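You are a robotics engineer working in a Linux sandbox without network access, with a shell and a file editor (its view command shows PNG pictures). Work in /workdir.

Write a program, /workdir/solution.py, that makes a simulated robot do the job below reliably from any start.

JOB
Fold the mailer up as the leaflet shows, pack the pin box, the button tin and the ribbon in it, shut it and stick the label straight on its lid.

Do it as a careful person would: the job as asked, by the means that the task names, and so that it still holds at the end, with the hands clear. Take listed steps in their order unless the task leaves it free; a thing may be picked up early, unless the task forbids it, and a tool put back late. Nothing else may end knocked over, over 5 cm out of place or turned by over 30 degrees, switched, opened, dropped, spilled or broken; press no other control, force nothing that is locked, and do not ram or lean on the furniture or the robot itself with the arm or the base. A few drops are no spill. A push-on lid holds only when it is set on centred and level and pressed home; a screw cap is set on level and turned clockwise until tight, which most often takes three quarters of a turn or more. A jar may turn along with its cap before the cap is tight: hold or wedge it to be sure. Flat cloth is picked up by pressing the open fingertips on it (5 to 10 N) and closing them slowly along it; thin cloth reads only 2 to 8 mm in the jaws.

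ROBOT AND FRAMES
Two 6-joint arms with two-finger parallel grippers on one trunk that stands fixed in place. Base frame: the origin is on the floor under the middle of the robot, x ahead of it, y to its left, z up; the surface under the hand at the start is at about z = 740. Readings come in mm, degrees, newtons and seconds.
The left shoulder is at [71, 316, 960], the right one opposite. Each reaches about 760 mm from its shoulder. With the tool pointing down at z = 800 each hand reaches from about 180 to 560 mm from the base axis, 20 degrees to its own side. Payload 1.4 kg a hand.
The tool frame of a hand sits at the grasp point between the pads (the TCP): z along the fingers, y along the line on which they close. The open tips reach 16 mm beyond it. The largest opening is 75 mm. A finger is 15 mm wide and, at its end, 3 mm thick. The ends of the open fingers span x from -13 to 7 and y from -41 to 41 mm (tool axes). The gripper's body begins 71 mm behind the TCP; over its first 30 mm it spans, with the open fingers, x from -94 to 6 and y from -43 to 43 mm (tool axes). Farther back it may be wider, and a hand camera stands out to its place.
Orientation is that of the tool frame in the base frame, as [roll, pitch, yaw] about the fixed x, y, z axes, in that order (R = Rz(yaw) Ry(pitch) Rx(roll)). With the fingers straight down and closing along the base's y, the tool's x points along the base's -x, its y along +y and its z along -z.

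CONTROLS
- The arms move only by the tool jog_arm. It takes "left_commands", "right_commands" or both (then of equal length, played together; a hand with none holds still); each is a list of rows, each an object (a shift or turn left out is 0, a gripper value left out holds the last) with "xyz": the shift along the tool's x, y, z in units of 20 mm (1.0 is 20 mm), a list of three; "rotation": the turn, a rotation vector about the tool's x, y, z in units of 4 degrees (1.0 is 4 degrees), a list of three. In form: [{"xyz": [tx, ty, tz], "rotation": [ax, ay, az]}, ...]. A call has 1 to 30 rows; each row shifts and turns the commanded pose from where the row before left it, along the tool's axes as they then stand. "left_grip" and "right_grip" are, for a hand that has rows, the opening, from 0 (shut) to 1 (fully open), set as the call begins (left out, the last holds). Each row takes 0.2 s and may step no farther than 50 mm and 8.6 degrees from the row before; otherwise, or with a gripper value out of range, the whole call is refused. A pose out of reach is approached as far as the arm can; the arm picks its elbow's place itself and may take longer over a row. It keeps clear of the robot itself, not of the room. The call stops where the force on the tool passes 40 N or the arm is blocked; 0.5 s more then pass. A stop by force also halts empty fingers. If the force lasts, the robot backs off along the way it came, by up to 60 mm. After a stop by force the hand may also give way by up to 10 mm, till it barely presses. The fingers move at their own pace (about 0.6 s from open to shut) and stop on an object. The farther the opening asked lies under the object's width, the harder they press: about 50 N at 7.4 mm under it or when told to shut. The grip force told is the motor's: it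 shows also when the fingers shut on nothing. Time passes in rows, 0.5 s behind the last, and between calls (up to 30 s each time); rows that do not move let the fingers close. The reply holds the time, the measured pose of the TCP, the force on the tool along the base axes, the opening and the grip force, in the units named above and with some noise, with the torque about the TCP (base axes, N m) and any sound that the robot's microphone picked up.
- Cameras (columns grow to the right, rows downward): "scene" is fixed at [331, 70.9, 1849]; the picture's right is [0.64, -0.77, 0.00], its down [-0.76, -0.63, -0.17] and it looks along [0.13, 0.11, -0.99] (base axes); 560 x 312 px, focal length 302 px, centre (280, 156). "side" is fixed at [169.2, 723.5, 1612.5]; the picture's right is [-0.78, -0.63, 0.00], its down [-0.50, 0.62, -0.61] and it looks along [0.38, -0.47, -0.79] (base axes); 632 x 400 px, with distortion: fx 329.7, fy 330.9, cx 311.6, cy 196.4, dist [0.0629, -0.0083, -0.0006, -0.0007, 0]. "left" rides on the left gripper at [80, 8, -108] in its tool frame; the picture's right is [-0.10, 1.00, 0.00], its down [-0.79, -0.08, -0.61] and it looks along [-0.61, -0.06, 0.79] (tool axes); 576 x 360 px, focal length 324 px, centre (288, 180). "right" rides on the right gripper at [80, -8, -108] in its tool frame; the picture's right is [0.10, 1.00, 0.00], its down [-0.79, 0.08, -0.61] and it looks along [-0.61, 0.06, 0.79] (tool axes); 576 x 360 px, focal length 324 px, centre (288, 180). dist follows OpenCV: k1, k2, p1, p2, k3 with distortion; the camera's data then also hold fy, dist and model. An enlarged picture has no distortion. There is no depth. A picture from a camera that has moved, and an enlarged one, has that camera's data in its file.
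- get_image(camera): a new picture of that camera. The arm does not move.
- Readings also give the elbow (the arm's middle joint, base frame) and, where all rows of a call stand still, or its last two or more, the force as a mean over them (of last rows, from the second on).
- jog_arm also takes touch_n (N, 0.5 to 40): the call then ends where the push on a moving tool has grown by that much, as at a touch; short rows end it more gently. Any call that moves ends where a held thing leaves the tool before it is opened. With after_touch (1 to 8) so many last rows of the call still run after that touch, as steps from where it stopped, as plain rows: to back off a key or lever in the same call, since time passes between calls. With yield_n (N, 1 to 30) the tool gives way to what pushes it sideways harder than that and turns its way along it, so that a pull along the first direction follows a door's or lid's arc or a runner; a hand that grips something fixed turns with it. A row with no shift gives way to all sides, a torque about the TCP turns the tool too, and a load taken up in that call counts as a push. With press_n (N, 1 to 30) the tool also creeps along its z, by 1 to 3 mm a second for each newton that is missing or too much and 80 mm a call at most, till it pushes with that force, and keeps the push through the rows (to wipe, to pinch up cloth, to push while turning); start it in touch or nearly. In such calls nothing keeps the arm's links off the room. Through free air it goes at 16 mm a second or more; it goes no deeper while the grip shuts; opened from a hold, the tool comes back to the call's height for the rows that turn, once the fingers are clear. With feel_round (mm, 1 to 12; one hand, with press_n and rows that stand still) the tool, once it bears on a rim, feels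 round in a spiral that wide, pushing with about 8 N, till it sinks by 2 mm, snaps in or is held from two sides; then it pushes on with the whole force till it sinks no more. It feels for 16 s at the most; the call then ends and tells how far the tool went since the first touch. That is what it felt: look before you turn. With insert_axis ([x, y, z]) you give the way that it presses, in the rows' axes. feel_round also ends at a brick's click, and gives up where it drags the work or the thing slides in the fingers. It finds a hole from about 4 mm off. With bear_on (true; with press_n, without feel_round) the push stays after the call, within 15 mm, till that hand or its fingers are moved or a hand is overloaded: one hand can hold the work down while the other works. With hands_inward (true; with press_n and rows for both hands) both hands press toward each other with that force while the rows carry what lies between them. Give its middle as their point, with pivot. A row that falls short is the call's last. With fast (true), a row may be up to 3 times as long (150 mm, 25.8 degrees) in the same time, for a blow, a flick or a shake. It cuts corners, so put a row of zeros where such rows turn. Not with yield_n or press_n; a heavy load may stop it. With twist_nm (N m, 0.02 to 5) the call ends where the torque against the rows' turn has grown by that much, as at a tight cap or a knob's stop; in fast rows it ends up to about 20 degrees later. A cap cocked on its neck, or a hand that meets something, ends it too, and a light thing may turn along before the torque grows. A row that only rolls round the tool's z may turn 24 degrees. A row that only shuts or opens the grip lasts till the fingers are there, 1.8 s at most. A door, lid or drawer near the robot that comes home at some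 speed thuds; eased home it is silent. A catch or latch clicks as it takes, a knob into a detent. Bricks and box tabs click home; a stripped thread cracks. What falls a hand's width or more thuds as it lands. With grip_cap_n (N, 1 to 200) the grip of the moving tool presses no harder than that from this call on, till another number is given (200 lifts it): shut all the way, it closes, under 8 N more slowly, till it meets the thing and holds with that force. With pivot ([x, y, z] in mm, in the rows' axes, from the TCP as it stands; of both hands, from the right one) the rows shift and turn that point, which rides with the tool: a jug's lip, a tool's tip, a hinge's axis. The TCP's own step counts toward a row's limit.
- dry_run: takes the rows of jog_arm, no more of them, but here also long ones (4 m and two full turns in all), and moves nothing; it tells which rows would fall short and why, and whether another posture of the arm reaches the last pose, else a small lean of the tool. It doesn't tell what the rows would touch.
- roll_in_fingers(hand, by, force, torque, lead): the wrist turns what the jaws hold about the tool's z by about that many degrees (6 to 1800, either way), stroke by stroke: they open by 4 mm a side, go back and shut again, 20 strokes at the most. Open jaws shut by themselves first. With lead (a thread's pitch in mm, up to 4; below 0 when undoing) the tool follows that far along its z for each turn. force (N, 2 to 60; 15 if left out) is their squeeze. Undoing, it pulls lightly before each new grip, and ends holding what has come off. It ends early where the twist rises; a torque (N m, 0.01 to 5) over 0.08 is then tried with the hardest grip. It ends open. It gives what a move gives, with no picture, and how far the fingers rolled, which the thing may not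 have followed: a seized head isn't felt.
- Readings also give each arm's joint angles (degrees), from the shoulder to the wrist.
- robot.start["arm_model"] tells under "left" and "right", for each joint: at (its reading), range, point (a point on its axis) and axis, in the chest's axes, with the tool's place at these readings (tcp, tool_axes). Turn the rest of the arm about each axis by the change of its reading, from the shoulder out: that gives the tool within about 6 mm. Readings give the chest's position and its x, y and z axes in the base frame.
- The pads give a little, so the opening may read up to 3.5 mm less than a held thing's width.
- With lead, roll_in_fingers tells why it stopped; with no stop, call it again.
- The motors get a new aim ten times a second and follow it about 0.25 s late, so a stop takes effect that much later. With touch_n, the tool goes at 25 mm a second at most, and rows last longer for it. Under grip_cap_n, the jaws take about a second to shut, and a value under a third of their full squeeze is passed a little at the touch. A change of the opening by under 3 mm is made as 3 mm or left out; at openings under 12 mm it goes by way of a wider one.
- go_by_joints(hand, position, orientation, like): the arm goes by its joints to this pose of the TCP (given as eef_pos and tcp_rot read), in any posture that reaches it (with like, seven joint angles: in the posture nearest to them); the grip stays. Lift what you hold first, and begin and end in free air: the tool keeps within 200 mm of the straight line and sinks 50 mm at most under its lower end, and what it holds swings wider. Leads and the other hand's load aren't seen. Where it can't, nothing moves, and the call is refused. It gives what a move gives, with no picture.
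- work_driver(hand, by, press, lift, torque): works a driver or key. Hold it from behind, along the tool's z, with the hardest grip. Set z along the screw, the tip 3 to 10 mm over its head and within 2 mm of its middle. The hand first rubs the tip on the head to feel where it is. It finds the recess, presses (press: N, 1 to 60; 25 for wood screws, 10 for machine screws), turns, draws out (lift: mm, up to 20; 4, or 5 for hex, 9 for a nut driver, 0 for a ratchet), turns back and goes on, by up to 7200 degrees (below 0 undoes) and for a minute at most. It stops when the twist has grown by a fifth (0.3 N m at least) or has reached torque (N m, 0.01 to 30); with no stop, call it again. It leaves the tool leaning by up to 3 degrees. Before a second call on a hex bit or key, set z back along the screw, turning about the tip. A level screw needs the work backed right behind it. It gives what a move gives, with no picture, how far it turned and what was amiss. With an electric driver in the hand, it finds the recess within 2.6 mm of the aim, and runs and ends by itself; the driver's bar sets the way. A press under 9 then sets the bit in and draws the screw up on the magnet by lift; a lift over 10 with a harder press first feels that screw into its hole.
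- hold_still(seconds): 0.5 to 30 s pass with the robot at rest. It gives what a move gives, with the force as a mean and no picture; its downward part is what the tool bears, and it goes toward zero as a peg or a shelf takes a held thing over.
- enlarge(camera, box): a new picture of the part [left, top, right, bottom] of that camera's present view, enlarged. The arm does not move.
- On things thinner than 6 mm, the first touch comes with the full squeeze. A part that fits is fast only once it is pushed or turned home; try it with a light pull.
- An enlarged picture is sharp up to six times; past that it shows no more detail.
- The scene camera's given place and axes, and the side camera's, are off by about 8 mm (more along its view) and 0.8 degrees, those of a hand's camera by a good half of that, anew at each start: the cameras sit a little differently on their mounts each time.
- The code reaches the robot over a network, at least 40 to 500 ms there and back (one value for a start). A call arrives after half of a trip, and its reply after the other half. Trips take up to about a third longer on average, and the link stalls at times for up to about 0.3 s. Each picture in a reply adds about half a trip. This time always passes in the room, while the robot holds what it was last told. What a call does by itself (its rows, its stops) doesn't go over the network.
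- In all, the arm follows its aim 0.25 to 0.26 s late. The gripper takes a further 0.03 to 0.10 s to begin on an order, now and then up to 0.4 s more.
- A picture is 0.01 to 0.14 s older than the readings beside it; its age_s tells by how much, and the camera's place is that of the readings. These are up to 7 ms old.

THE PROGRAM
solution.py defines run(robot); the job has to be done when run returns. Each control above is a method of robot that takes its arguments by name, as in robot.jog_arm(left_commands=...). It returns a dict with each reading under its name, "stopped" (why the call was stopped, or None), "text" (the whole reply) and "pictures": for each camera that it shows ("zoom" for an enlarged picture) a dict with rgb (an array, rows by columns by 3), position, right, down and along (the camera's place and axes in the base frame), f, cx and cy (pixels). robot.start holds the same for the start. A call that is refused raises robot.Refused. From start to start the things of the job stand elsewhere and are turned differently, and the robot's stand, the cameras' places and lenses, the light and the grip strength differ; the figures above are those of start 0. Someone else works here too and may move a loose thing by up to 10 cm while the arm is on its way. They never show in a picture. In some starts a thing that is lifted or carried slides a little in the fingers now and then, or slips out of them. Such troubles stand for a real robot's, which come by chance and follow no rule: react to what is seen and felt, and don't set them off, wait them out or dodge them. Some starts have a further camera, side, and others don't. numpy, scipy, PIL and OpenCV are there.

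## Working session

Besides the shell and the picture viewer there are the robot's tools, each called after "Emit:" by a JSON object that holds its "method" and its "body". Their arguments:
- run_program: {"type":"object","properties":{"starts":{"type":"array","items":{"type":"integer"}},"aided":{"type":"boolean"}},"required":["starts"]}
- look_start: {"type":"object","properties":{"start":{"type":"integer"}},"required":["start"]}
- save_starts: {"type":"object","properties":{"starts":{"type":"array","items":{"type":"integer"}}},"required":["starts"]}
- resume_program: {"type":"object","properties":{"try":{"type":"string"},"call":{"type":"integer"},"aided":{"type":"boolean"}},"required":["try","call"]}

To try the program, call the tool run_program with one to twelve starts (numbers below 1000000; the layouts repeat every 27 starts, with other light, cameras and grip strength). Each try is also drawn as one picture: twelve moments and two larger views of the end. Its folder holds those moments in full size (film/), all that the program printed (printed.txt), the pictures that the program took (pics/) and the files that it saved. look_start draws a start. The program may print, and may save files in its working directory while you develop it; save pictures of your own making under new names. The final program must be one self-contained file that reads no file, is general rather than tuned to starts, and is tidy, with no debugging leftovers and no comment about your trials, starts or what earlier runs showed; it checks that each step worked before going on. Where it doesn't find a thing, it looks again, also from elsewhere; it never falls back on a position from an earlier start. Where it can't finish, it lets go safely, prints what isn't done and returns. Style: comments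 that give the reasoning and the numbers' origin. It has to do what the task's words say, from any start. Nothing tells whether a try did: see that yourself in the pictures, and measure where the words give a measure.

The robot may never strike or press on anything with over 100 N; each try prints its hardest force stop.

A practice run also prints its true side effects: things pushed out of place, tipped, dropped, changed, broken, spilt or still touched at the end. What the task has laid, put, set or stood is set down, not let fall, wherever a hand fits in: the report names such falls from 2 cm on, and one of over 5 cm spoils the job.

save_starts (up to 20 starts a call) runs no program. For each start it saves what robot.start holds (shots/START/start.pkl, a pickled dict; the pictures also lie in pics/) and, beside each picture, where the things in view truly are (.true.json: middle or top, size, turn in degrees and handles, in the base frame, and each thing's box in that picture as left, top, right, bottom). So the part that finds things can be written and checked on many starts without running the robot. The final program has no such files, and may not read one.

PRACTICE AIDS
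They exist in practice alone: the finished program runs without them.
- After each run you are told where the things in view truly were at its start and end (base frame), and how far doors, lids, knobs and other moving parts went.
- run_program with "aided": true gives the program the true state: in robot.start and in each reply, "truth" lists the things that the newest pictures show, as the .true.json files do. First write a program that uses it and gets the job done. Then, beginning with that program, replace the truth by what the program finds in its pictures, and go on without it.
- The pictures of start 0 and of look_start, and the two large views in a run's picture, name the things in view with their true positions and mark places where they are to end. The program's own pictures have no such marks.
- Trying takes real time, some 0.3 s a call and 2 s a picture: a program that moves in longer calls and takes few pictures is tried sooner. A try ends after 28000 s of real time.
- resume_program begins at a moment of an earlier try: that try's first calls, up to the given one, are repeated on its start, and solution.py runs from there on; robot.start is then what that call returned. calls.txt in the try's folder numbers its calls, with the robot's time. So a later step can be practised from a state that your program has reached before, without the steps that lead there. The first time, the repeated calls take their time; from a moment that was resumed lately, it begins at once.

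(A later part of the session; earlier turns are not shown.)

```bash
cd /workdir; ./ov 109
```

```text
2026 c0.89 B B B>>>>>> ^rI>> ^lI F F B rfe rbe lfe> lbe up.l up.r> roll.r[B85] roll.l pin s s pin tin ribbon rw lw flap shut> lay>>>>> press Done
2041 c1.32 B B B>> ^rI ^lI>>>> F F F B rfe rbe> lfe> lbe> up.l up.r> roll.r[B77] roll.l pin tin ribbon ribbon rw> lw> flap shut lay press Done
2045 cinf c1.08 B B B B>>> ^rI>>> ^lI>> F>> F F>> B rfe> rbe> lfe> lbe up.l up.r> roll.r[B81]> !!(993) stopped in row 2 (left hand): the force on the tool pa roll.l> pin tin ribbon ribbon ribbon rw lw> flap shut lay press Done
2050 !!(17) left hand out of reach, approached as far as the arm ca c0.94 B B B B ^rI>>>>>> ^lI F F B rfe>> rbe> lfe lbe up.l up.r roll.r[B81] roll.l pin s s pin tin ribbon ribbon ribbon rw lw flap shut lay>>>> press Done
2053 c1.05 B B B>>>>>> ^rI>> ^lI>> F>>>> F>> B rfe> rbe lfe> lbe up.l up.r roll.r[B85]> roll.l pin !!(993) left hand out of reach, approached as far as the arm c !(an arm was stopped on its way @do>se) !!(999) heard: thud, thud pin> !![1109] held [ 55.   49.  147.5] tip [ 58.8  52.5 141.1] w 2. !![1132] holds [ 88.6 -20.   65.8] tip [ 90.9 -18.6  64.7] w 0 pin !![1173] holds [ 88.6 -20.   65.8] tip [ 91.2 -20.5  64.4] w 0 pin !![1212] holds [ 88.6 -20.   65.8] tip [ 88.  -22.2  66.1] w 0 tin !![1273] down [-2.  21.1  9.3] tip [-4.5 20.4  8.3] w 43.8 f [ !![1276] over [-1.9 13.8 32.1] tip [-4.9 10.7 31.4] w 32.5 f [ ribbon !![1324] down [-45.1 -10.   12.6] tip [-47.2 -11.5  12. ] w 46 !![1327] over [-42.9 -15.   36. ] tip [-45.1 -14.8  36.8] w 35 rw !![1353] held [ 55.   49.  147.5] tip [ 55.5  50.3 147.5] w 2. !![1365] 2 est 157 tip [ 49.6  30.  115.6] w 0.0 f [-2.1  1.7  lw> !![1386] held [ 55.  -49.   40.5] tip [ 54.9 -49.9  40.4] w 2. !![1408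] held [ 55.   49.  147.5] tip [ 55.5  48.  147.5] w 2. !![1423] 4 est 157 tip [ 51.2  29.7 114.9] w 0.0 f [-2.9  3.3  flap !![1448] holds [ 88.9 -20.   66.1] tip [ 88.8 -21.   66. ] w 0 !![1460] [ 10.   79.1 145. ] tip [ 11.9  80.4 146.8] w 2.1 f [ shut !![1485] holds [ 88.9 -20.   66.1] tip [ 89.5 -20.8  65.3] w 0 !![1496] 0 [  0.  -16.7 146. ] [ 0.  -0.7 -1.2] tip [  1.  -16 !![1501] 3 [  0.  -31.8 129.5] [-2.1 -0.8 -5.9] tip [ -0.1 -31 !![1508] 5 [  0.  -43.2 110.3] [ 1.5  1.8 -0.3] tip [  5.4 -46 !![1514] 4 [  0.  -39.8 104.6] [ 0.1  1.6 -2.9] tip [  5.6 -38 !![1518] 2 [  0.  -35.7  99.8] [2.  0.5 0.3] tip [  6.4 -35.3  !![1524] 4 [  0.  -30.9  96.1] [ 3.  -2.8  1.7] tip [  5.6 -29 !![1527] 1 [  0.  -34.8  84.7] [ 2.5 -2.   1.1] tip [  5.  -33 !![1531] 2 [  0.  -37.1  72.8] [ 0.9  0.2 -0.9] tip [  4.7 -35 !![1536] [  0.  -24.   67.7] [  0.  -0. -14.] tip [  4.5 -23.3 lay>> !![1562] holds [-64.  -8.  65.] tip [-65.4  -6.3  67. ] w 56.0 !![1574] holds [64.  -8.  66.2] tip [62.8 -9.1 67.1] w 55.6 f  !![1616] down tip [  2.7 -29.5  68. ] w 0.3 f [-1.4  3.9 -2.4] press Done
2068 c1.0 B B B ^rI ^lI>>>> F F F B rfe rbe> lfe> lbe up.l up.r> roll.r[B82]> roll.l pin pin tin ribbon rw> lw flap shut lay> press Done
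2072 c1.03 B B B B>> ^rI>>>> ^rI>> ^lI>> F F F B> rfe> rbe> lfe> lbe up.l !(the hands have no room for it @make_) up.l> up.r> !!(842) stopped in row 14 (right hand): the force on the tool  !(an arm was stopped on its way @do>go) up.r roll.r[B80]> !(the right arm cannot reach its work ) roll.r[B80]> !!(1070) stopped in row 2 (left hand): the force on the tool p !!(1079) stopped in row 6 (left hand): the force on the tool p !!(1087) stopped in row 5 (left hand): the force on the tool p roll.l> pin tin ribbon rw lw flap shut lay> press Done
2076 c1.02 B B>>>> B B>>>> ^rI !(the hands have no room for it @make_) ^rI>>>> ^lI F F F B> rfe !(the hands have no room for it @make_) rfe !(the hands have no room for it @make_) lfe> rfe !(the hands have no room for it @make_) rfe !(the hands have no room for it @make_) lbe rfe> rbe !(the hands have no room for it @make_) rbe !(the hands have no room for it @make_) up.l> rbe> up.r> roll.r[B80] !(the hands have no room for it @make_) roll.r[B80]>> roll.l pin tin ribbon rw>> lw flap shut lay press Done
2077 c0.93 B B B B ^rI>>>> ^lI F F B rfe>> rbe lfe lbe up.l up.r> roll.r[B79] roll.l pin s s pin pin tin ribbon rw lw flap shut lay>>> press Done
2078 !!(5) left hand out of reach, approached as far as the arm can c1.02 B B B B>>>> ^rI ^lI>>>> F>> F F>>>> !!(587) left hand out of reach, approached as far as the arm c !(an arm was stopped on its way @do>be) F B rfe> rbe lfe> lbe up.l up.r> roll.r[B82] roll.l !!(1032) stopped in row 3 (left hand): the force on the tool p !!(1035) stopped in row 5 (left hand): the force on the tool p !!(1038) stopped in row 5 (left hand): the force on the tool p !(an arm was stopped on its way @do>la) roll.l pin s s pin !(the pin box was moved @do>last_look ) pin tin ribbon rw lw> flap shut lay> press Done
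2104 c0.96 B B B ^rI>>>>>> ^lI F F B rfe> rbe>> lfe lbe> up.l up.r> roll.r[B78] roll.l !!(851) stopped in row 3 (left hand): the force on the tool pa pin s s pin tin ribbon rw lw flap shut> lay>>> press Done
2131 c1.0 B B B ^rI>>>>>> ^lI F F B rfe> rbe> lfe lbe up.l up.r> roll.r[B80] roll.l pin s s pin tin ribbon pin pin pin rw lw flap shut lay>> press Done
```

```bash
cd /workdir && for s in 2050 2077 2104 2131; do echo "--- $s"; grep -B2 -A9 "== fold in the left back ear" runs/109_start$s/log.txt | cut -c1-220; done
```

```text
--- 2050
  <561> 0.60 at [432. 126.] -83 err 0.3 -0.1 -0.0 | F=72 B=82 rfe=88 lfe=87 rbe=87 lbe=-8 RI=22 LI=21
SAVED k08 call 562
== fold in the left back ear #0 call 562 real 1511 cpu 127
  * 8.5 left -1 {toward: -41, tilt: 50} card:-0
  * 8.5 right 1 {u: 45, slant: 65} reach:10 card:7
  <566> 0.59 at [432. 126.] -83 err 0.3 0.0 0.0 
  [574] held [ 45.   47.2 147.5] tip [ 46.7  47.2 147.6] w 2.2 f [-0.2 -0.1 -4.9]: F=71 B=91 rfe=87 rbe=87 | M -0.5 0.4 -0.0 @ [432. 126.] 
  [590] 5 est 146 tip [66.7 27.2 14.5] w 0.0 f [-2.9  1.7 -1.5]: F=71 B=91 lfe=84 lbe=150 | M -1.9 0.7 -0.0 @ [432. 125.] 
  <600> 0.60 at [429. 125.] -83 err 0.4 0.1 -0.1 | F=72 B=81 rfe=88 lfe=85(78) rbe=87 lbe=91 RI=22 LI=21
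SAVED k09 call 601
== raise the left side #0 call 601 real 1621 cpu 130
  * 4.8 left -1 {toward: 0, tilt: 55, v: 0} card:1
--- 2077
  <478> 0.55 at [397.  84.] -90 err 0.0 -0.1 -0.1 | F=73 B=84 rfe=88 lfe=89 rbe=86 lbe=-15 RI=20 LI=20
SAVED k08 call 479
== fold in the left back ear #0 call 479 real 1323 cpu 104
  * 4.6 left -1 {toward: -41, tilt: 50} card:0
  * 4.6 right 1 {u: 55, slant: 45} 
  <483> 0.48 at [397.  84.] -89 err 0.0 -0.2 -0.1 
  [492] held [ 55.   48.5 147.5] tip [ 54.1  50.5 150. ] w 2.3 f [-0.4  0.1 -5.5]: F=72 B=89 rfe=86 rbe=86 | M -0.3 0.5 -0.1 @ [397.  84.] 
  [505] 4 est 147 tip [64.5 26.7 14.5] w 0.0 f [-0.8  0.5  0.9]: F=71 B=89 lfe=86 lbe=148 | M 0.8 -0.5 0.1 @ [399.  85.] 
  <515> 0.57 at [398.  85.] -90 err 0.2 -0.3 -0.1 | F=72 B=83 rfe=88 lfe=88 rbe=86 lbe=90 RI=20 LI=20
SAVED k09 call 516
== raise the left side #0 call 516 real 1434 cpu 106
  * 3.9 left -1 {toward: 0, tilt: 55, v: 0} card:3 touched:9
--- 2104
  <582> 0.47 at [417.  61.] -81 err 0.2 -0.2 -0.0 | F=72 B=80 rfe=83 lfe=88 rbe=88 lbe=-9 RI=22 LI=19
SAVED k08 call 583
== fold in the left back ear #0 call 583 real 1469 cpu 130
  (586) button tin left 0.58 at [572. 152. 748.] by [0. 0. 0.] err [-0.2 -2. ] 0.0
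  (588) pin box scene 0.22 at [581. 231. 748.] by [ 1.7 -0.1 -0.2] err [ 2.3 -1.8] -1.0
  (588) pin box scene 0.94 at [579. 231. 748.] by [-0.5  0.5  0. ] err [ 0.1 -1.3] -0.8
  (589) ribbon scene 0.80 at [584. 308. 748.] by [0. 0. 0.] err [-0.1 -1.3] -0.0
  (590) board scene 0.40 at [582. 231. 740.] by [ 2.5 -0.5 -1.8] err [-0.6 -2. ] -0.2
  here inf free 7.3 best 7.9 after 0
  * move [436.  66.] -87 x1.0 left -1 {u: 55, tilt: 34} 
  <594> 0.53 at [417.  61.] -81 err 0.2 -0.2 -0.1 
  [598] held [ 55.  -49.   40.5] tip [ 53.3 -45.9  41.3] w 2.5 f [-0.3  0.1 -1.7]: F=89 B=80 rfe=82 lfe=86 lbe=-8 LI=21 | M 2.3 3.0 -0.5 @ [417.  61.] 
--- 2131
  <502> 0.42 at [427.  65.] -88 err 0.8 0.2 -0.1 | F=72 B=80 rfe=88 lfe=86(84) rbe=86 lbe=-13 RI=22 LI=23
SAVED k08 call 503
== fold in the left back ear #0 call 503 real 1414 cpu 107
  * 6.6 left -1 {toward: -41, tilt: 50} things:10 card:-0
  * 6.6 right 1 {u: 45, slant: 55} 
  <507> 0.39 at [427.  65.] -88 err 0.8 0.2 -0.1 
  [511] held [ 45.   47.2 147.5] tip [ 46.5  50.3 148.2] w 2.2 f [-1.2  0.4 -6.1]: F=71 B=90 rfe=87 rbe=84 | M -1.5 0.6 -0.1 @ [427.  65.] 
  [525] 3 est 144 tip [67.2 26.9 14.5] w 0.0 f [-2.5  2.1  0.6]: F=71 B=90 lfe=84 lbe=150 | M -1.6 -0.8 0.3 @ [428.  65.] 
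  <535> 0.42 at [429.  66.] -88 err 0.9 0.0 -0.1 | F=72 B=80 rfe=89 lfe=86 rbe=86 lbe=90 RI=22 LI=23
SAVED k09 call 536
== raise the left side #0 call 536 real 1534 cpu 111
  * 4.5 left -1 {toward: 0, tilt: 55, v: 0} card:1
```

```bash
cd /workdir && cat src/pack.py
```

```text
# ---------------------------------------------------------------------------------------------- packing

# In a zigzag (u, v), which leaves room for the fingertips between them and 10 mm for the lid's wings at the ends.
SLOTS = {'pin box': (51, -1), 'button tin': (-2, 19), 'ribbon': (-46, -7)}
GENTLE = 9              # N; several times what these things weigh, and far from denting them


def clasp(foot, toward, tilt, width, roll=0):
    """The jaws around a thing whose foot is at this place, their tips 2 mm above what it stands on."""
    point = (2 + 6 * sin(abs(tilt))) * Z + (2 - 6 * sin(tilt)) * way(toward)
    R = turn(way(toward), roll)
    return Key(foot + R @ point + width / 2 * sin(abs(roll)) * Z, R @ lean(toward, tilt, toward), width)


def tilt_inside(v):
    """Only a hand that leans over the front wall by about this much fits in between that wall and the lid."""
    return 34.5 + 0.45 * v


def out_of_mailer(key):
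    return 90 * unit(1.4 * Z - key.R[:, 2])


def put_keys(key, out):
    opened = key.moved(0, width=key.width + 6)
    return [key.moved(t * out) for t in (1, 0.6, 0.25, 0)] + [opened, opened.moved(24 * unit(out)), opened.moved(0.6 * out), opened.moved(out)]


class Pack(Step):
    """Takes an item into the mailer. If it cannot be gripped as that needs, it is first set down nearer by and turned."""
    tries = 6

    def __init__(self, bench, name):
        super().__init__(bench, 'pack the ' + name)
        self.name, self.size, self.likely, self.tidied = name, ITEMS[name], {}, 0
        self.round = self.size[0] == self.size[1]

    def done(self):
        """In the mailer, and neither where the wings and the flap come down nor in the way of the next item."""
        if self.name not in self.bench.packed:
            return False
        T = self.bench.packed[self.name].T
        half = vec(*self.size) / 2 if self.round else np.abs(T[:3, :3]) @ self.size / 2
        clear = abs(T[0, 3]) + half[0] < 74 and T[1, 3] - half[1] > -39
        in_place = (np.abs(T[:2, 3] - SLOTS[self.name]) < (8, 14)).all() or len(self.bench.packed) == len(ITEMS)
        return clear and in_place or self.tidied >= 3

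    def look(self):
        super().look()
        find_items(self.bench, **self.likely)
        self.likely = {}

    def taken(self, place):
        return any(np.hypot(*thing.T[:2, 3] - place) < 22 for name, thing in self.bench.packed.items() if name != self.name)

    def picks(self, bench, arms, tilts, turns):
        def make(turned, tilt):
            T = inv(bench.mailer.M) @ self.bench.where(self.name)
            key = clasp(T[:3, 3], heading(T[:, 0]) + turned, tilt, self.size[turned % 180 == 0])
            opened = key.moved(0, width=min(75, key.width + 24))
            return [opened.moved(45 * Z), opened.moved(22 * Z), opened, key, key.moved(45 * Z)]

        turns = range(0, 360, 15) if self.round else turns
        return variants(arms, make, [self.name, 'board'], side=1, turned=dict.fromkeys(turns, 0), tilt=tilts)

    def puts_in_mailer(self, arm):
        """Near a side wall the hand leans away from that too, as the fingers thicken upward; the thing then lands on its
        edge and settles by 5 mm. Where no place on the floor is left, it goes on top of the others."""
        def make(place, tilt, roll):
            roll += place[0] / 4
            key = clasp(vec(*place, CARD + self.size[2] * self.taken(place)), -90 - roll / 3, tilt_inside(place[1]) + tilt, self.size[1], roll)
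            return put_keys(key, out_of_mailer(key))

        places = [(u + du, v + dv) for u, v in SLOTS.values() for du, dv in ((0, 0), (-3, 0), (3, 0), (0, -4), (0, 3))]
        places = {place: np.hypot(*vec(*place) - SLOTS[self.name]) ** 0.5 + 12 * self.taken(place)
                  for place in places if abs(place[0]) + self.size[1] / 2 < 72}
        return variants([arm], make, [self.name], side=1, place=places, tilt=around(0, 3, 1, 1, 0.3), roll=around(0, 3, 1, 1))

    def puts_on_table(self, pick):
        """To a free place between the thing and the mailer, and turned so that it can be taken as packing needs it."""
        bench, M = self.bench, self.bench.mailer.M
        start = apply(inv(M), bench.where(self.name)[:3, 3]) * vec(1, 1, 0)
        taken = np.vstack([thing.points for other, thing in bench.things.items() if other != self.name] + [bench.mailer.points(PANELS)])
        spots = {tuple(t * start + (1 - t) * np.sign(start[0]) * u * X): 0 for t in (0.1, 0.3, 0.5) for u in (150, 200, 250, 320)}
        spots |= {(-np.sign(start[0]) * u, v, 0): 4 for u in (160, 200) for v in (-20, 10)}      # else at the mailer's other end
        spots = {spot: cost for spot, cost in spots.items() if np.linalg.norm((taken - apply(M, spot))[:, :2], axis=1).min() > 55}

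        def make(spot, toward):
            return put_keys(clasp(vec(*spot), toward, pick.how['tilt'], pick.keys[3].width), 40 * Z)

        towards = around(-90, 20, 4, 4) if pick.how['turned'] % 180 == 0 else {-140: 0, -40: 0, -160: 1, -20: 1}
        return variants([pick.arm], make, [self.name], side=1, spot=spots, toward=towards)

    def plan_tidying(self, bench):
        """No finger fits between a wall and an item that is too near it, so shut ones press on its top and draw it along."""
        start = bench.packed[self.name].T[:2, 3]
        shift = min((slot - start for slot in SLOTS.values()), key=lambda shift: np.hypot(*shift) + 100 * self.taken(start + shift))
        ahead = unit((*shift, 0.1))

        def make(tilt, roll):
            top, roll = vec(*start, CARD + self.size[2] - 2) + 9 * self.round * ahead, roll + start[0] / 4
            on_it = clasp(top, -90 - roll / 3, tilt_inside(start[1] + shift[1] / 2) + tilt, 0, roll)
            drawing, there = on_it.moved(0, push=1.8 * ahead - 4 * Z), on_it.moved((*shift, 8))
            return [on_it.moved(out_of_mailer(on_it)), on_it.moved(8 * Z), on_it.moved(0, push=-4 * Z), drawing, *[drawing.moved((*shift, 0))] * 2,
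                    there.moved(-8 * Z, push=-2 * Z), there, there.moved(out_of_mailer(on_it))]

        strokes = variants(bench.body.arms, make, list(ITEMS), side=1, tilt=around(0, 5, 2, 1, 0.3), roll=around(0, 5, 1, 1))
        return bench.plan_pair(strokes, functools.partial(on_side_wall, force=8))

    def tidy(self, stroke, holder):
        self.tidied += 1
        with self.bench.pressed(holder):
            self.bench.approach(stroke)
            self.bench.poise(stroke, stroke.keys[1])
            self.bench.go(stroke, *stroke.keys[2:], mm=5)
        self.likely = {self.name: self.bench.mailer.M @ shifted(self.bench.packed[self.name].T, stroke.keys[4].point - stroke.keys[3].point)}

    def attempt(self):
        def direct(arm, bench):
            return bench.plan(self.picks(bench, [arm], around(tilt_inside(SLOTS[self.name][1]), 5, 3, 3, 1.5), (0, 180)))

        def putting(supposed):
            """The mailer may be moved for that, but not into the way of the taking."""
            plan = supposed.plan(self.puts_in_mailer(arm))
            return NO_PLAN if plan[0] < np.inf and supposed.things and direct(arm, supposed)[0] > score + EFFORT else plan

        def anyhow(bench):
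            return self.picks(bench, bench.body.arms, around(18, 6, 6, 6, 0.3), (0, 90, 180, 270))

        bench = self.bench
        if self.name in bench.packed:
            return self.tidy(*make_room(bench, self.plan_tidying))
        if not bench.packed and not self.made:
            find_items(bench)
        if bench.plan(anyhow(bench))[0] > 12:
            make_room(bench, lambda supposed: supposed.plan(anyhow(supposed)))
        # An arm that reaches far across the other's side has little strength and aim left.
        across = bench.where(self.name)[1, 3] / 60
        score, arm = best_of([(direct(arm, bench)[0] + max(0, arm.side * across), arm) for arm in bench.body.arms])
        staged = NO_PLAN
        if score > 12:
            for first, pick in bench.ranked(anyhow(bench), {}, 3):
                staged = best_of([staged] + [(12 + first + second, pick, put) for second, put in bench.ranked(self.puts_on_table(pick), {})])
        if staged[0] < score:
            note('staged', *staged[1:]) #dev
            return self.do(*staged[1:])
        if score == np.inf:     # the mailer itself is in the way
            arm = make_room(bench, lambda supposed: best_of([direct(arm, supposed) for arm in bench.body.arms]))[0].arm
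            score = direct(arm, bench)[0]
        put, = make_room(bench, putting)
        self.do(*strokes_of(direct(arm, bench)), put)

    def do(self, pick, put):
        bench, arm = self.bench, pick.arm
        bench.rest(bench.body.other(arm))
        bench.approach(pick)
        bench.body.settle(arm)
        T = bench.where(self.name)
        self.likely = {self.name: T}
        seen = bench.last_look(self.name, arm, T)
        # From so low the camera judges well what lies across its view, but not how far off it is.
        across = unit(arm.now[:3, 1] * vec(1, 1, 0))
        T = shifted(T, across * ((seen - T)[:3, 3] @ across))
        bench.note_item(self.name, T)
        pick.revise()
        _, near, around_it, shut, up = pick.keys
        bench.poise(pick, near)
        bench.go(pick, around_it, mm=8)
        bench.go(pick, *[shut] * 7, squeeze=75, grip_cap_n=GENTLE)
        if abs(arm.width - shut.width + 1) > 4:
            raise Trouble(f'the jaws missed the {self.name}')
        bench.go(pick, up, squeeze=75)
        bench.note_item(self.name, None)
        self.likely = {self.name: put.keys[3].placed(bench.mailer.M, 1)[0] @ inv(shut.placed(bench.mailer.M, 1)[0]) @ T}
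        planned = bench.mailer
        try:
            bench.begin(put, load=1)
        except Trouble:
            # Back to where it came from, rather than let it fall.
            pick.keys = [key.moved(0, carried=inv(bench.mailer.M) @ planned.M) for key in put_keys(shut, up.point - shut.point)]
            bench.approach(pick, load=1)
            self.set_down(pick)
            raise
        self.set_down(put)

    def set_down(self, put):
        bench, keys = self.bench, put.keys
        for key in keys[1:3]:
            if put.arm.width < 8:
                raise Trouble(f'the {self.name} slipped out of the jaws')
            bench.poise(put, key, squeeze=75)
        down = keys[3].moved(-2 * Z, push=-1.5 * Z)
        # Opened fingers can wedge between the walls and another item, and lift it all. So they close again just over the thing,
        # which frees them and tells whether it has stayed behind.
        for wider in (6, 3, 3):
            bench.go(put, down, down, mm=6, squeeze=75)
            peek(bench, f'down {keys[3].point}', put) #dev
            over = keys[5].moved(max(0, bench.fingertip(put)[2] - keys[3].point[2]) * Z)
            bench.go(put, *[down.moved(0, width=down.width + wider)] * 4, over)
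            bench.go(put, *[over] * 4, squeeze=18)
            peek(bench, f'over {over.point}', put) #dev
            if put.arm.width < down.width - 8:
                return bench.go(put, *keys[6:], squeeze=18)
        bench.go(put, down, down, mm=6, squeeze=75)
        raise Trouble(f'the {self.name} does not come out of the jaws')
```

```bash
cd /workdir && sed -n '/== pack the pin box #0/,/== pack the button tin/p' runs/109_start2053/log.txt | cut -c1-200 | grep -v "^  <.*[0-9] $"
```

```text
== pack the pin box #0 call 956 real 2767 cpu 232
  (957) button tin scene 0.63 at [520. 190. 748.] by [-0.5  0.   0. ] err [ 0.7 -0.5] 0.0
  (958) pin box scene 0.80 at [513. 268. 748.] by [0. 0. 0.] err [ 0.6 -0.9] 0.3
  (960) ribbon scene 0.85 at [506. 345. 748.] by [0. 0. 0.] err [ 0.2 -1.5] -0.0
  * 2.8 left 1 {place: [51, -1], tilt: 0, roll: 0} card:3
  * 0.0 left 1 {turned: 180, tilt: 34} 
  (968) pin box left 0.74 at [514. 269. 748.] by [ 1.3  0.8 -1. ] err [1.7 0.1] -0.7
  [992] down [49.9  0.4 12.2] tip [51.9  3.6 17.6] w 35.0 f [ 1.2  1.4 -4.8]: F=90 B=89 rfe=89 rbe=89 RO=90 RT=94 RI=85 LI=86 | M 4.3 9.5 -2.7 @ [376.  11.] heard: click
   (993) left hand out of reach, approached as far as the arm can: row 1 (row 1: the arm can't take that pose from this posture; short by 0.0 mm and 3.0 degrees)
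  TROUBLE an arm was stopped on its way @do>set_down>go>play self.body.play({stroke.arm: rows}, **options)
A try to pack the pin box was broken off: an arm was stopped on its way.
   (999) heard: thud, thud
  <1002> -2.36 at [500. 269.] -106 err -116.7 156.5 40.1 | F=89 B=91 rfe=90 lfe=90 rbe=90 lbe=90 RO=91 LO=91 RT=90(94) LT=90(93) RI=90(85) LI=90(86)
  <1007> -2.28 at [513. 287.] -112 err -152.3 141.2 40.4 | F=89 B=90 LID=61(0) T=100(-0) rfe=90 lfe=90 rbe=90 lbe=90 RO=90 LO=91 RT=90 LT=90(93) RI=90 LI=90(86)
  <1010> -1.82 at [438. 179.] -145 err -35.8 202.0 7.5 | F=90 B=91 LID=93(0) T=50(-0) rfe=90 lfe=90 rbe=90 lbe=90 RO=90 LO=91 RT=90 LT=90(93) RI=90 LI=90(86) rw=-20 lw=120(-0)
  <1015> 0.43 at [315. 341.] -153 err -1.7 1.1 -0.8 | F=89 B=89 rfe=90 lfe=90 rbe=90 lbe=90 RO=91 LO=91 RT=90 LT=90(93) RI=90 LI=90(86)
  <1020> 0.50 at [314. 341.] -153 err -1.1 1.2 -0.4 | F=89 B=89 rfe=90 lfe=90 rbe=90 lbe=90 RO=90 LO=90 RT=90(94) LT=90(93) RI=90 LI=90(86)
  (1021) button tin scene 0.61 at [520. 190. 748.] by [ 0.  -0.5  0. ] err [ 0.7 -1. ] 0.0
  (1024) ribbon left 0.86 at [507. 345. 748.] by [1.3 0.  0. ] err [ 1.5 -0.5] -0.0
  (1025) pin box scene 0.00 at [335. -63. 740.] by [ -29.3  -29.3 -121.3] err [  50.6 -400.6] -61.1
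  (1025) pin box scene 0.02 at [375. -53. 740.] by [  7.8 -12.1  11.7] err [  90.2 -390.7] 71.9
  (1027) pin box scene 0.19 at [368. 380. 743.] by [  0.6 -14.  -56.5] err [83.2 42.6] -86.9
  (1028) pin box scene 0.19 at [265. 301. 743.] by [  9.5 -12.5  91.1] err [-19.3 -36.6] 64.1
  (1029) pin box scene 0.20 at [307. 345. 743.] by [-1.3 -1.2  0. ] err [22.7  7. ] -3.9
  (1030) pin box scene 0.26 at [174. 386. 740.] by [ 1.8 -3.8 10.4] err [-110.5   48.5] 72.3
  (1030) pin box scene 0.56 at [174. 387. 740.] by [ 1.8 -3.2  7.6] err [-110.4   49.1] 69.4
  (1031) pin box scene 0.25 at [214. 387. 740.] by [-0.7 -0.2  2.3] err [-69.8  49.2] 71.7
  (1031) pin box scene 0.51 at [214. 386. 740.] by [-1.3 -1.3  1. ] err [-70.5  48.1] 70.5
  (1032) pin box scene 0.06 at [507. 578. 740.] by [-1.8  0.1 -1.4] err [222.9 240.4] -19.7
  (1032) pin box scene 0.27 at [507. 578. 740.] by [-1.7  0.  -1.6] err [223.  240.5] -19.9
  (1035) pin box right 0.00 at [335. -63. 740.] by [ -29.3  -29.3 -121.3] err [  50.6 -400.6] -61.1
  (1035) pin box right 0.05 at [370. -54. 740.] by [  3.4 -14.5  11.7] err [  85.5 -392.2] 71.9
  (1037) pin box right 0.19 at [375. 389. 743.] by [ 1.2  5.5 -1.4] err [90.3 51.3] -78.7
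  (1038) pin box right 0.17 at [380. 380. 743.] by [ -2.5 -20.6 -20.3] err [95.2 42.5] -72.8
  (1039) pin box right 0.00 at [368. 461. 740.] by [ -29.3  -29.3 -121.3] err [ 83.5 123.3] -20.5
  (1039) pin box right 0.50 at [346. 410. 740.] by [15.   4.6 -2.3] err [61.9 71.9] -81.4
  (1040) pin box right 0.24 at [179.  69. 740.] by [-2.8  0.5  0.6] err [-105.2 -269.2] -20.3
  (1040) pin box right 0.44 at [181.  92. 740.] by [ 21.2  -0.1 -47.7] err [-103.8 -245.3] -68.6
  (1041) pin box right 0.24 at [216.  55. 740.] by [-0.2 -3.6  1.6] err [ -68.1 -283.2] 71.5
  (1041) pin box right 0.41 at [198.  74. 740.] by [-19.2  15.5  47.3] err [ -86.7 -263.6] -62.9
  (1042) pin box right 0.15 at [168. -82. 740.] by [-13.3   8.8 -87.8] err [-116.8 -419.3] 70.2
  (1042) pin box right 0.54 at [168. -56. 740.] by [ 12.    9.5 -91.7] err [-116.2 -394. ] 66.4
  (1046) pin box left 0.00 at [335. -63. 740.] by [ -29.3  -29.3 -121.3] err [  50.6 -400.6] -61.1
  (1046) pin box left 0.07 at [372. -56. 740.] by [  6.3 -15.5  23.1] err [  88.1 -393.7] 83.3
  (1048) pin box left 0.25 at [346. 325. 743.] by [ 10.   18.7 -99.7] err [ 61.8 -13.1] -26.6
  (1049) pin box left 0.25 at [346. 326. 743.] by [-20.    0.7  -1. ] err [ 61.7 -12.2] -25.3
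  (1050) pin box left 0.20 at [372. 340. 743.] by [ 1.3 12.8 -9.2] err [87.6  1.9] 6.5
  (1051) pin box left 0.25 at [173. 180. 740.] by [-9.1  3.9 -9.6] err [-111.5 -157.7] 16.4
  (1051) pin box left 0.51 at [173. 163. 740.] by [ 3.1 -8.3 85.7] err [-111.5 -174.9] -68.2
  (1052) pin box left 0.19 at [177. 174. 740.] by [-14.9   1.3   3.3] err [-107.8 -164.2] 27.3
  (1052) pin box left 0.51 at [173. 163. 740.] by [ -9.9  -8.8 -93.3] err [-111.8 -174.7] -69.3
  (1056) pin box scene 0.00 at [335. -63. 740.] by [ -29.3  -29.3 -121.3] err [  50.6 -400.6] -61.1
  (1056) pin box scene 0.01 at [373. -34. 740.] by [2.3 5.8 9.2] err [  88.2 -372.1] 69.4
  (1058) pin box scene 0.25 at [274. 343. 743.] by [ -8.1 -11.2  94.5] err [-10.1   4.8] -83.8
  (1059) pin box scene 0.24 at [275. 342. 743.] by [ -2.   -5.2 -53.6] err [-9.7  4.5] -85.5
  (1060) pin box scene 0.18 at [300. 314. 743.] by [ 20.6  10.7 -93.5] err [ 15.3 -23.8] -52.8
  (1061) pin box scene 0.06 at [507. 578. 740.] by [-1.8  0.1 -1.4] err [222.9 240.4] -19.7
  (1061) pin box scene 0.27 at [507. 578. 740.] by [-1.7  0.  -1.6] err [223.  240.5] -19.9
  (1062) pin box scene 0.22 at [ 170. -454.  740.] by [ 2.5 -0.5 -3.9] err [-114.7 -791.3] -19.8
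  (1062) pin box scene 0.37 at [ 184. -453.  740.] by [ 2.5 13.8  0.2] err [-100.4 -790.5] -15.7
  (1063) pin box scene 0.14 at [181. 237. 740.] by [-14.9  10.5  -3.3] err [-103.5 -101.1] -22.8
  (1063) pin box scene 0.55 at [196. 241. 740.] by [-10.8  -4.8 -41.7] err [-88.1 -97.2] -61.3
  (1064) pin box left 0.00 at [335. -63. 740.] by [ -29.3  -29.3 -121.3] err [  50.6 -400.6] -61.1
  (1064) pin box left 0.05 at [364. -51. 740.] by [ -3.2 -12.  -79.4] err [  79.5 -388.5] -19.2
  (1066) pin box left 0.15 at [288. 379. 743.] by [17.1  0.2  3.1] err [ 3.2 41. ] 51.7
  (1067) pin box left 0.28 at [176.  25. 740.] by [-7.3  1.  -1.2] err [-108.4 -312.3] -20.7
  (1067) pin box left 0.50 at [177.  48. 740.] by [15.4  0.2 -1.8] err [-107.4 -289.7] -21.4
  (1068) pin box left 0.23 at [177.  43. 740.] by [22.8 -0.7 -2. ] err [-107.6 -294.8] -21.0
  (1068) pin box left 0.45 at [177.  80. 740.] by [-13.8  -0.5   1. ] err [-107.3 -258.2] -17.9
  (1069) pin box left 0.28 at [176.   3. 740.] by [ 6.   2.3 -3.1] err [-108.8 -334.5] -18.5
  (1069) pin box left 0.53 at [176.   1. 740.] by [ 3.3  2.  -6.1] err [-108.3 -337.2] -21.6
  (1070) pin box right 0.00 at [335. -63. 740.] by [ -29.3  -29.3 -121.3] err [  50.6 -400.6] -61.1
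  (1070) pin box right 0.06 at [367. -27. 740.] by [-4.3 11.7 15.8] err [  82.8 -365. ] 76.0
  (1072) pin box right 0.20 at [250. 339. 743.] by [0.7 5.8 0.6] err [-34.6   0.8] 71.2
  (1073) pin box right 0.18 at [250. 332. 743.] by [ -2.  -13.4  13.7] err [-34.3  -5.5] 76.1
  (1074) pin box right 0.22 at [183. 586. 740.] by [1.2 4.3 1.4] err [-101.8  247.9] -19.4
  (1074) pin box right 0.39 at [183. 585. 740.] by [2.1 5.  1.2] err [-101.1  247. ] -19.6
  (1075) pin box right 0.20 at [180. 203. 740.] by [7.  1.4 0. ] err [-104.  -134.3] -19.6
  (1075) pin box right 0.35 at [174. 212. 740.] by [-1.4 -4.7 -2.5] err [-110.  -125.8] -22.0
  (1076) pin box right 0.15 at [180. 118. 740.] by [ 0.8 -1.7 -1.4] err [-104.3 -219.4] -19.7
  (1076) pin box right 0.40 at [176. 114. 740.] by [-3.7  2.4  8. ] err [-108.4 -224. ] -10.3
  (1079) pin box scene 0.00 at [335. -63. 740.] by [ -29.3  -29.3 -121.3] err [  50.6 -400.6] -61.1
  (1079) pin box scene 0.03 at [367. -40. 740.] by [-2.  -1.1 12.3] err [  82.7 -378. ] 72.5
  (1081) pin box scene 0.59 at [285. 338. 743.] by [-1.  -2.4  2.5] err [0.6 0. ] 1.7
  (1084) pin box left 0.77 at [285. 336. 743.] by [ 2.  -0.5 -2.5] err [ 0.9 -2. ] -0.8
  (1085) button tin scene 0.61 at [520. 190. 748.] by [0.  0.5 0. ] err [ 0.7 -0.5] 0.0
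  (1088) ribbon left 0.86 at [506. 344. 748.] by [-0.8 -1.   0. ] err [ 0.7 -1.5] -0.0
  (1090) board scene 0.34 at [512. 263. 740.] by [-0.1  0.   0.5] err [ 0.2 -5.5] 0.2
== pack the pin box #1 call 1090 real 2959 cpu 256
  (1091) button tin scene 0.61 at [520. 190. 748.] by [0. 0. 0.] err [ 0.7 -0.5] 0.0
  (1094) ribbon left 0.85 at [507. 345. 748.] by [0.7 0.7 0. ] err [ 1.4 -0.8] -0.0
  (1096) board scene 0.35 at [513. 263. 740.] by [-0.1  0.  -0. ] err [ 0.3 -5.5] 0.1
  here inf free 3.4 best 3.4 after 0
  * move [379. 146.] -103 x0.9 right 1 {u: 55, slant: 45} reach:6 arm:5
  [1109] held [ 55.   49.  147.5] tip [ 58.8  52.5 141.1] w 2.1 f [1.1 0.6 0.9]: F=89 B=90 rfe=89 rbe=89 RO=90 RT=94 RI=85 | M 0.8 3.5 0.3 @ [314. 341.] heard: clickheard: thud, thud
  <1118> 0.53 at [369. 159.] -108 err 0.1 1.3 -0.1 | F=90 B=89 rfe=90 lfe=90 rbe=90 lbe=90 RO=91 LO=90 RT=90(94) LT=90(93) RI=90(85) LI=90(86)
  * 4.3 left 1 {tilt: 0, roll: 0} card:5
  * 4.3 right 1 {v: -20, toward: -12, tilt: 37} aimtrunk:10
  [1132] holds [ 88.6 -20.   65.8] tip [ 90.9 -18.6  64.7] w 0.0 f [ 0.5 -0.4 -7.4]: F=89 B=90 rfe=89 rbe=89 RO=90 RT=94 RI=85 | M -4.3 0.0 1.7 @ [369. 159.] heard: clickheard: thud, thud
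  <1148> 0.52 at [372. 163.] -106 err 0.3 1.0 -0.1 | F=90 B=89 rfe=90 lfe=90 rbe=90 lbe=90 RO=91 LO=90 RT=89(94) LT=90(93) RI=89(85) LI=90(86)
  (1152) button tin left 0.65 at [522. 193. 748.] by [2. 3. 0.] err [2.7 2.5] 0.0
  (1155) ribbon scene 0.85 at [506. 344. 748.] by [-0.3 -0.5  0. ] err [ 1.1 -1.3] -0.0
  (1158) pin box left 0.58 at [354. 125. 743.] by [-5.7 12.8  1.4] err [ 0.7 -2.8] 0.7
== pack the pin box #2 call 1158 real 3116 cpu 266
  * 4.2 left 1 {tilt: 0, roll: 0} card:5
  * 4.2 right 1 {v: -20, toward: -12, tilt: 37} 
  [1173] holds [ 88.6 -20.   65.8] tip [ 91.2 -20.5  64.4] w 0.0 f [ 0.9 -0.3 -6.8]: F=89 B=90 rfe=89 rbe=89 RO=90 RT=94 RI=85 | M -4.3 -0.7 1.3 @ [372. 163.] heard: clickheard: thud, thud
  <1190> 0.54 at [386. 161.] -107 err 0.2 1.0 -0.1 | F=89 B=90 rfe=90 lfe=90 rbe=90 lbe=90 RO=91 LO=90 RT=89(94) LT=90(93) RI=89(86) LI=90(86)
  (1193) button tin left 0.66 at [521. 192. 748.] by [-1.3 -0.7  0. ] err [1.4 1.8] 0.0
  (1195) ribbon scene 0.85 at [506. 344. 748.] by [0. 0. 0.] err [ 1.1 -1.3] -0.0
  (1198) pin box left 0.74 at [366. 127. 743.] by [ 3.2 15.5 -1.4] err [-0.9 -0.1] 0.3
== pack the pin box #3 call 1198 real 3218 cpu 268
  * 3.5 left 1 {tilt: 0, roll: 0} card:4
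  * 3.5 right 1 {v: -20, toward: -24, tilt: 37} 
  [1212] holds [ 88.6 -20.   65.8] tip [ 88.  -22.2  66.1] w 0.0 f [ 0.2  0.2 -8.1]: F=90 B=90 rfe=89 rbe=89 RO=90 RT=94 RI=86 | M -0.2 -1.2 0.2 @ [386. 161.] heard: clickheard: thud, thud
  <1229> 0.51 at [386. 161.] -107 err 0.3 1.2 -0.2 | F=90 B=90 rfe=90 lfe=90 rbe=90 lbe=90 RO=91 LO=90 RT=89(94) LT=90(93) RI=89(86) LI=90(86)
  (1232) button tin left 0.65 at [520. 190. 748.] by [-0.7 -2.5  0. ] err [ 0.7 -0.7] 0.0
  (1234) ribbon scene 0.85 at [506. 344. 748.] by [0. 0. 0.] err [ 1.1 -1.3] -0.0
  (1237) pin box left 0.75 at [370. 118. 743.] by [-2.5  4.5 -0.2] err [ 0.3 -1. ] 0.1
SAVED k14 call 1238
== pack the button tin #0 call 1238 real 3320 cpu 271
```

```bash
cd /workdir && cat src/arm.py
```

```text
# ---------------------------------------------------------------------------------------------- the arms

TIP = 16.0                                      # the fingertips lie this far beyond the TCP
FLEX = vec(0, 0.05, 0.05, 0.75, 0.55, 0)        # degrees that each joint sags, unseen by its motor, per N m of weight
GIVE = vec(0.06, 0.06, 0.06, 0.42, 0.42, 0.42)  # the same per N m of push, from pressing a fingertip on the table
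STICK = vec(0.28, 0.65, 0.45, 0.38, 0.40, 0.45)  # degrees by which friction lets each joint trail its aim
STIFF = vec(80, 80, 80, 10, 10, 10)             # N m per radian between a joint and its aim


class Arm:
    """One arm. Poses are those of the point between the fingertips, where it truly is (see calibrate)."""

    def __init__(self, name, start):
        self.name = name
        self.side = 1 if name == 'right' else -1
        self.chain = Chain(start['arm_model'][name], np.array(start['chest position']))
        self.offset = np.zeros(6)               # error of each motor's zero, degrees
        self.base = np.eye(4)                   # error of the place where it is bolted on
        self.read(start)
        self.mount = inv(self.reading) @ Picture(start['pictures'][name]).T
        self.grip = 1.0
        self.load = 0                           # how far beyond the fingertips the middle of a carried thing lies
        self.contact = np.zeros(3)              # where the hand pushes, from between the fingertips in tool axes
        self.resync()

    def read(self, reply):
        n = self.name
        self.reading = pose(reply[n + '_eef_pos'], Rot.from_euler('xyz', reply[n + '_tcp_rot'], degrees=True).as_matrix())
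        self.q = self.chain.ik(self.reading, np.array(reply[n + '_joint angles'])[Chain.REAL])[0]
        self.width = reply[n + '_width']

    def resync(self):
        """The robot takes its present pose as its aim at the start and after a stop."""
        self.sent, self.aim_q, self.lead = self.reading.copy(), self.q.copy(), np.zeros(6)
        self.wanted = self.q.copy()
        self.push = np.zeros(3)                 # force that the fingertips are to put on what they touch, N

    def corrected(self, errors):
        """Offset, mount and base with these errors, six for each."""
        shoulder = pose(self.chain.point[0])
        return errors[:6], self.mount @ nudge(errors[6:12]), shoulder @ nudge(errors[12:]) @ inv(shoulder)

    def bend(self, q):
        return self.offset + FLEX * self.chain.weight(q)

    def tool(self, q):
        return self.base @ self.chain.fk(q + self.bend(q))

    def tips(self, q):
        return self.tool(q) @ pose(TIP * Z)

    @property
    def torque(self):
        """What the joints put on the things touched, from how far they trail their aims (N m)."""
        return STIFF * np.radians(self.wanted - self.q)

    @property
    def now(self):
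        return self.tips(self.q - GIVE * self.torque)

    @property
    def aim(self):
        return self.tips(self.aim_q)

    def follow(self, T, q, lever=200):
        """Motor angles near q that put the fingertips at T, and the error left."""
        true, left = self.chain.ik(inv(self.base) @ T @ pose(-TIP * Z), q + self.bend(q), lever)
        return true - self.bend(true - self.offset), left

    def solve(self, T):
        """As follow, but from any posture; joints at their very ends count as error."""
        best = None
        for seed in [self.aim_q] + [vec(self.aim_q[0], 30, 85, 35, 90, roll) for roll in (0, 85, -85)]:
            q, left = self.follow(T, seed)
            left += max(0, 1.5 - self.room(q))
            if best is None or left < best[1]:
                best = q, left
            if left < 0.5:
                break
        return best

    def watching(self, target, place):
        """Motor angles that bring the camera near place and show it the target clear of the fingers, 15 degrees off its axis."""
        def misses(q):
            camera = self.tool(q) @ self.mount
            return np.r_[camera[:3, 3] - place, 2000 * (unit(apply(inv(camera), target)) - vec(0, -sin(15), cos(15))), 0.05 * q]
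        return least_squares(misses, vec(-30, 0, 95, 70, 55, -70), bounds=(self.chain.lo + 6, self.chain.hi - 6), max_nfev=25).x

    def room(self, q):
        return np.min(np.r_[q - self.chain.lo, self.chain.hi - q])

    def slack(self, q):
        """About how many mm the hand can go on before a joint ends or the elbow is straight, which it is at 15 degrees."""
        return min(2 * self.room(q) - 3, 0.021 * (q[2] - 15) ** 2 - 4)

    def row(self, q, fast=False):
        """The jog row toward q. Each joint is aimed ahead by its friction, in the way that it last moved."""
        if len(q) > 6:
            q, self.push = q[:6], q[6:]
        self.lead = np.clip(self.lead + 6 * (q - self.aim_q), -STICK, STICK)
        self.aim_q = q
        return self.send(fast)

    def strained(self, q, push, contact):
        """The angles to aim the soft joints at, so that they stand at q and push with that force."""
        T, ax, pt = self.chain.joints(q)
        return q + cross(ax, apply(T, TIP * Z + contact) - pt) @ push / 1000 * (np.degrees(1 / STIFF) + GIVE)

    def force_for(self, shift):
        """By how much the push has to grow to shift a free fingertip that far."""
        T, ax, pt = self.chain.joints(self.q)
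        J = cross(ax, apply(T, TIP * Z + self.contact) - pt)
        return np.linalg.solve(J.T / STIFF @ J / 1000, shift)

    def send(self, fast=False):
        self.wanted = self.strained(self.aim_q, self.push, self.contact)
        T = self.chain.fk(np.clip(self.wanted + self.lead, self.chain.lo + 0.3, self.chain.hi - 0.3))
        d, a = gap(self.sent, T)
        T = between(self.sent, T, min(1, (3 if fast else 1) / max(d / 49.5, a / 8.5, 0.1)))
        D, self.sent = inv(self.sent) @ T, T
        return {'xyz': (D[:3, 3] / 20).tolist(), 'rotation': (np.degrees(rotvec(D[:3, :3])) / 4).tolist()}


class Body:
    """Both arms and the cameras."""

    def __init__(self, robot):
        self.robot = robot
        self.left, self.right = Arm('left', robot.start), Arm('right', robot.start)
        self.arms = (self.left, self.right)
        self.overhead = Picture(robot.start['pictures']['scene']).T
        self.heard = ''

    def other(self, arm):
        return self.left if arm is self.right else self.right

    def take(self, reply):
        for arm in self.arms:
            arm.read(reply)
        self.heard += ''.join(line for line in reply['text'].splitlines() if line.startswith('heard'))
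        return reply

    def play(self, paths, **options):
        """Run the paths {arm: motor angles} together.

        Card that springs out of the jaws stops a call, and so may the jolt when it gives under a push; then go on."""
        n, first, jolts = max(map(len, paths.values())), 0, 0
        while first < n:
            args, last = dict(options), min(n, first + 30)
            for arm, path in paths.items():
                args[arm.name + '_commands'] = [arm.row(path[min(i, len(path) - 1)], options.get('fast')) for i in range(first, last)]
                args[arm.name + '_grip'] = arm.grip
            reply = self.take(self.robot.jog_arm(**args))
            stop = re.search(r'row (\d+) \((\w+) hand\): the (held thing|force)', reply['text'])
            jolts += bool(stop) and stop[3] == 'force'
            if stop and (stop[3] != 'force' or jolts < 3 and np.linalg.norm(getattr(self, stop[2]).push) > 10):
                self.anchor(*self.arms)
                paths = {arm: paths.get(arm, [arm.aim_q]) for arm in self.arms}
                last, n = first + int(stop[1]) - 1, n + 2
            elif reply['stopped'] or 'out of reach' in reply['text']:
                self.anchor(*self.arms)
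                for arm in self.arms:
                    arm.resync()
                raise Trouble('an arm was stopped on its way')
            first = last

    def anchor(self, *arms):
        """After a stop the robot aims at wherever it was just then. Rows are relative, so give it a known aim."""
        for arm in arms:
            arm.sent = arm.reading
            with contextlib.suppress(self.robot.Refused):       # as it is when the arms are very near each other
                self.take(self.robot.go_by_joints(hand=arm.name, position=arm.sent[:3, 3].tolist(), like=np.insert(arm.q, 2, 0).tolist(),
                                                  orientation=Rot.from_matrix(arm.sent[:3, :3]).as_euler('xyz', degrees=True).tolist()))

    def wait(self, seconds=0.5):
        self.take(self.robot.hold_still(seconds=seconds))

    def settle(self, *arms, within=0.8):
        """In free air: work off what friction has left between the fingertips and their aim."""
        for _ in range(5):
            off = [arm for arm in arms if gap(arm.now, arm.aim)[0] > within]
            if not off:
                return
            for arm in off:
                miss = arm.aim_q - arm.q
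                back = (miss * arm.lead < 0) & (np.abs(miss) > 0.07)
                arm.lead = np.clip(np.where(back, 0.8 * STICK * np.sign(miss), arm.lead + miss), -2.5, 2.5)
            self.take(self.robot.jog_arm(**{arm.name + '_commands': [arm.send(), {}] for arm in off}))

    def eye(self, camera):
        arm = getattr(self, camera, None)
        return arm.tool(arm.q) @ arm.mount if arm else self.overhead

    def look(self, camera, box=None):
        """A new picture, with the calibrated place of its camera."""
        arm = getattr(self, camera, None)
        if box is None:
            pic = Picture(self.robot.get_image(camera=camera)['pictures'][camera])
        else:
            pic = Picture(self.robot.enlarge(camera=camera, box=[int(round(b)) for b in box])['pictures']['zoom'])
        if arm:
            pic.q = arm.q.copy()
        pic.T = self.eye(camera)
        pic.doubts = vec(2, 2, 2, 0.5, 0.5, 0.5) if arm else np.full(6, 1e-3)     # mm and degrees that the camera may be off
        return pic

    def close_up(self, camera, pts, margin=30):
        """An enlarged picture of these points and that many mm around them."""
        pic = Picture(self.robot.start['pictures'][camera])
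        pic.T = self.eye(camera)
        px, pad = pic.pixels(pts), margin * pic.f / np.linalg.norm(pts.mean(0) - pic.T[:3, 3])
        half = pic.size * np.clip(((np.ptp(px, axis=0) / 2 + pad) / pic.size).max(), 1 / 12, 1 / 2)
        middle = np.clip((px.min(0) + px.max(0)) / 2, half, pic.size - half)
        return self.look(camera, np.r_[middle - half, middle + half])
```

```bash
cd /workdir && ls runs/109_start2053/pics | grep -E "^(09[89]|100[0-3])" | grep png; grep -E "^ *(98[5-9]|99[0-9]|1000)\b" runs/109_start2053/calls.txt | cut -c1-250; cat pv; grep -h "out of reach" runs/109*/log.txt | cut -c1-250
```

```text
1000_zoom.png
985 2056.1 s jog_arm
986 2057.3 s jog_arm
987 2058.6 s jog_arm
988 2059.9 s jog_arm
989 2061.2 s jog_arm
990 2062.5 s jog_arm
991 2064.5 s jog_arm
992 2064.8 s enlarge
993 2066.7 s jog_arm
994 2067.7 s go_by_joints
995 2068.8 s go_by_joints
996 2070.2 s jog_arm
997 2072.9 s jog_arm
998 2078.3 s jog_arm
999 2083.4 s jog_arm
1000 2083.7 s enlarge
#!/usr/bin/env python3
# pv cols scale RUN/call ...   (pictures of those calls -> m1.png; for resumed runs counts from the end)
import sys,glob,os,subprocess
fs=[]
for a in sys.argv[3:]:
    r,n=a.split('/'); calls=[int(l.split()[0]) for l in open(f'runs/{r}/calls.txt') if l.split()[-1] in ('enlarge','get_image')]
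    pics=sorted(glob.glob(f'runs/{r}/pics/*.png'),key=lambda f:int(os.path.basename(f).split('_')[0]))
    fs.append(pics[calls.index(int(n))-len(calls)])
if os.path.exists('m1.png'): os.remove('m1.png')
subprocess.run(['python3','mont.py','m1.png',*sys.argv[1:3],*fs])
   (17) left hand out of reach, approached as far as the arm can: row 27 (row 27: the arm would meet the other arm; short by 12.0 mm and 4.0 degrees)
   (993) left hand out of reach, approached as far as the arm can: row 1 (row 1: the arm can't take that pose from this posture; short by 0.0 mm and 3.0 degrees)
   (5) left hand out of reach, approached as far as the arm can: row 21 (row 21: the arm would meet the other arm; short by 7.0 mm and 1.0 degrees)
   (587) left hand out of reach, approached as far as the arm can: row 16 (row 16: the arm would meet the robot's body; short by 4.0 mm and 0.0 degrees)
```

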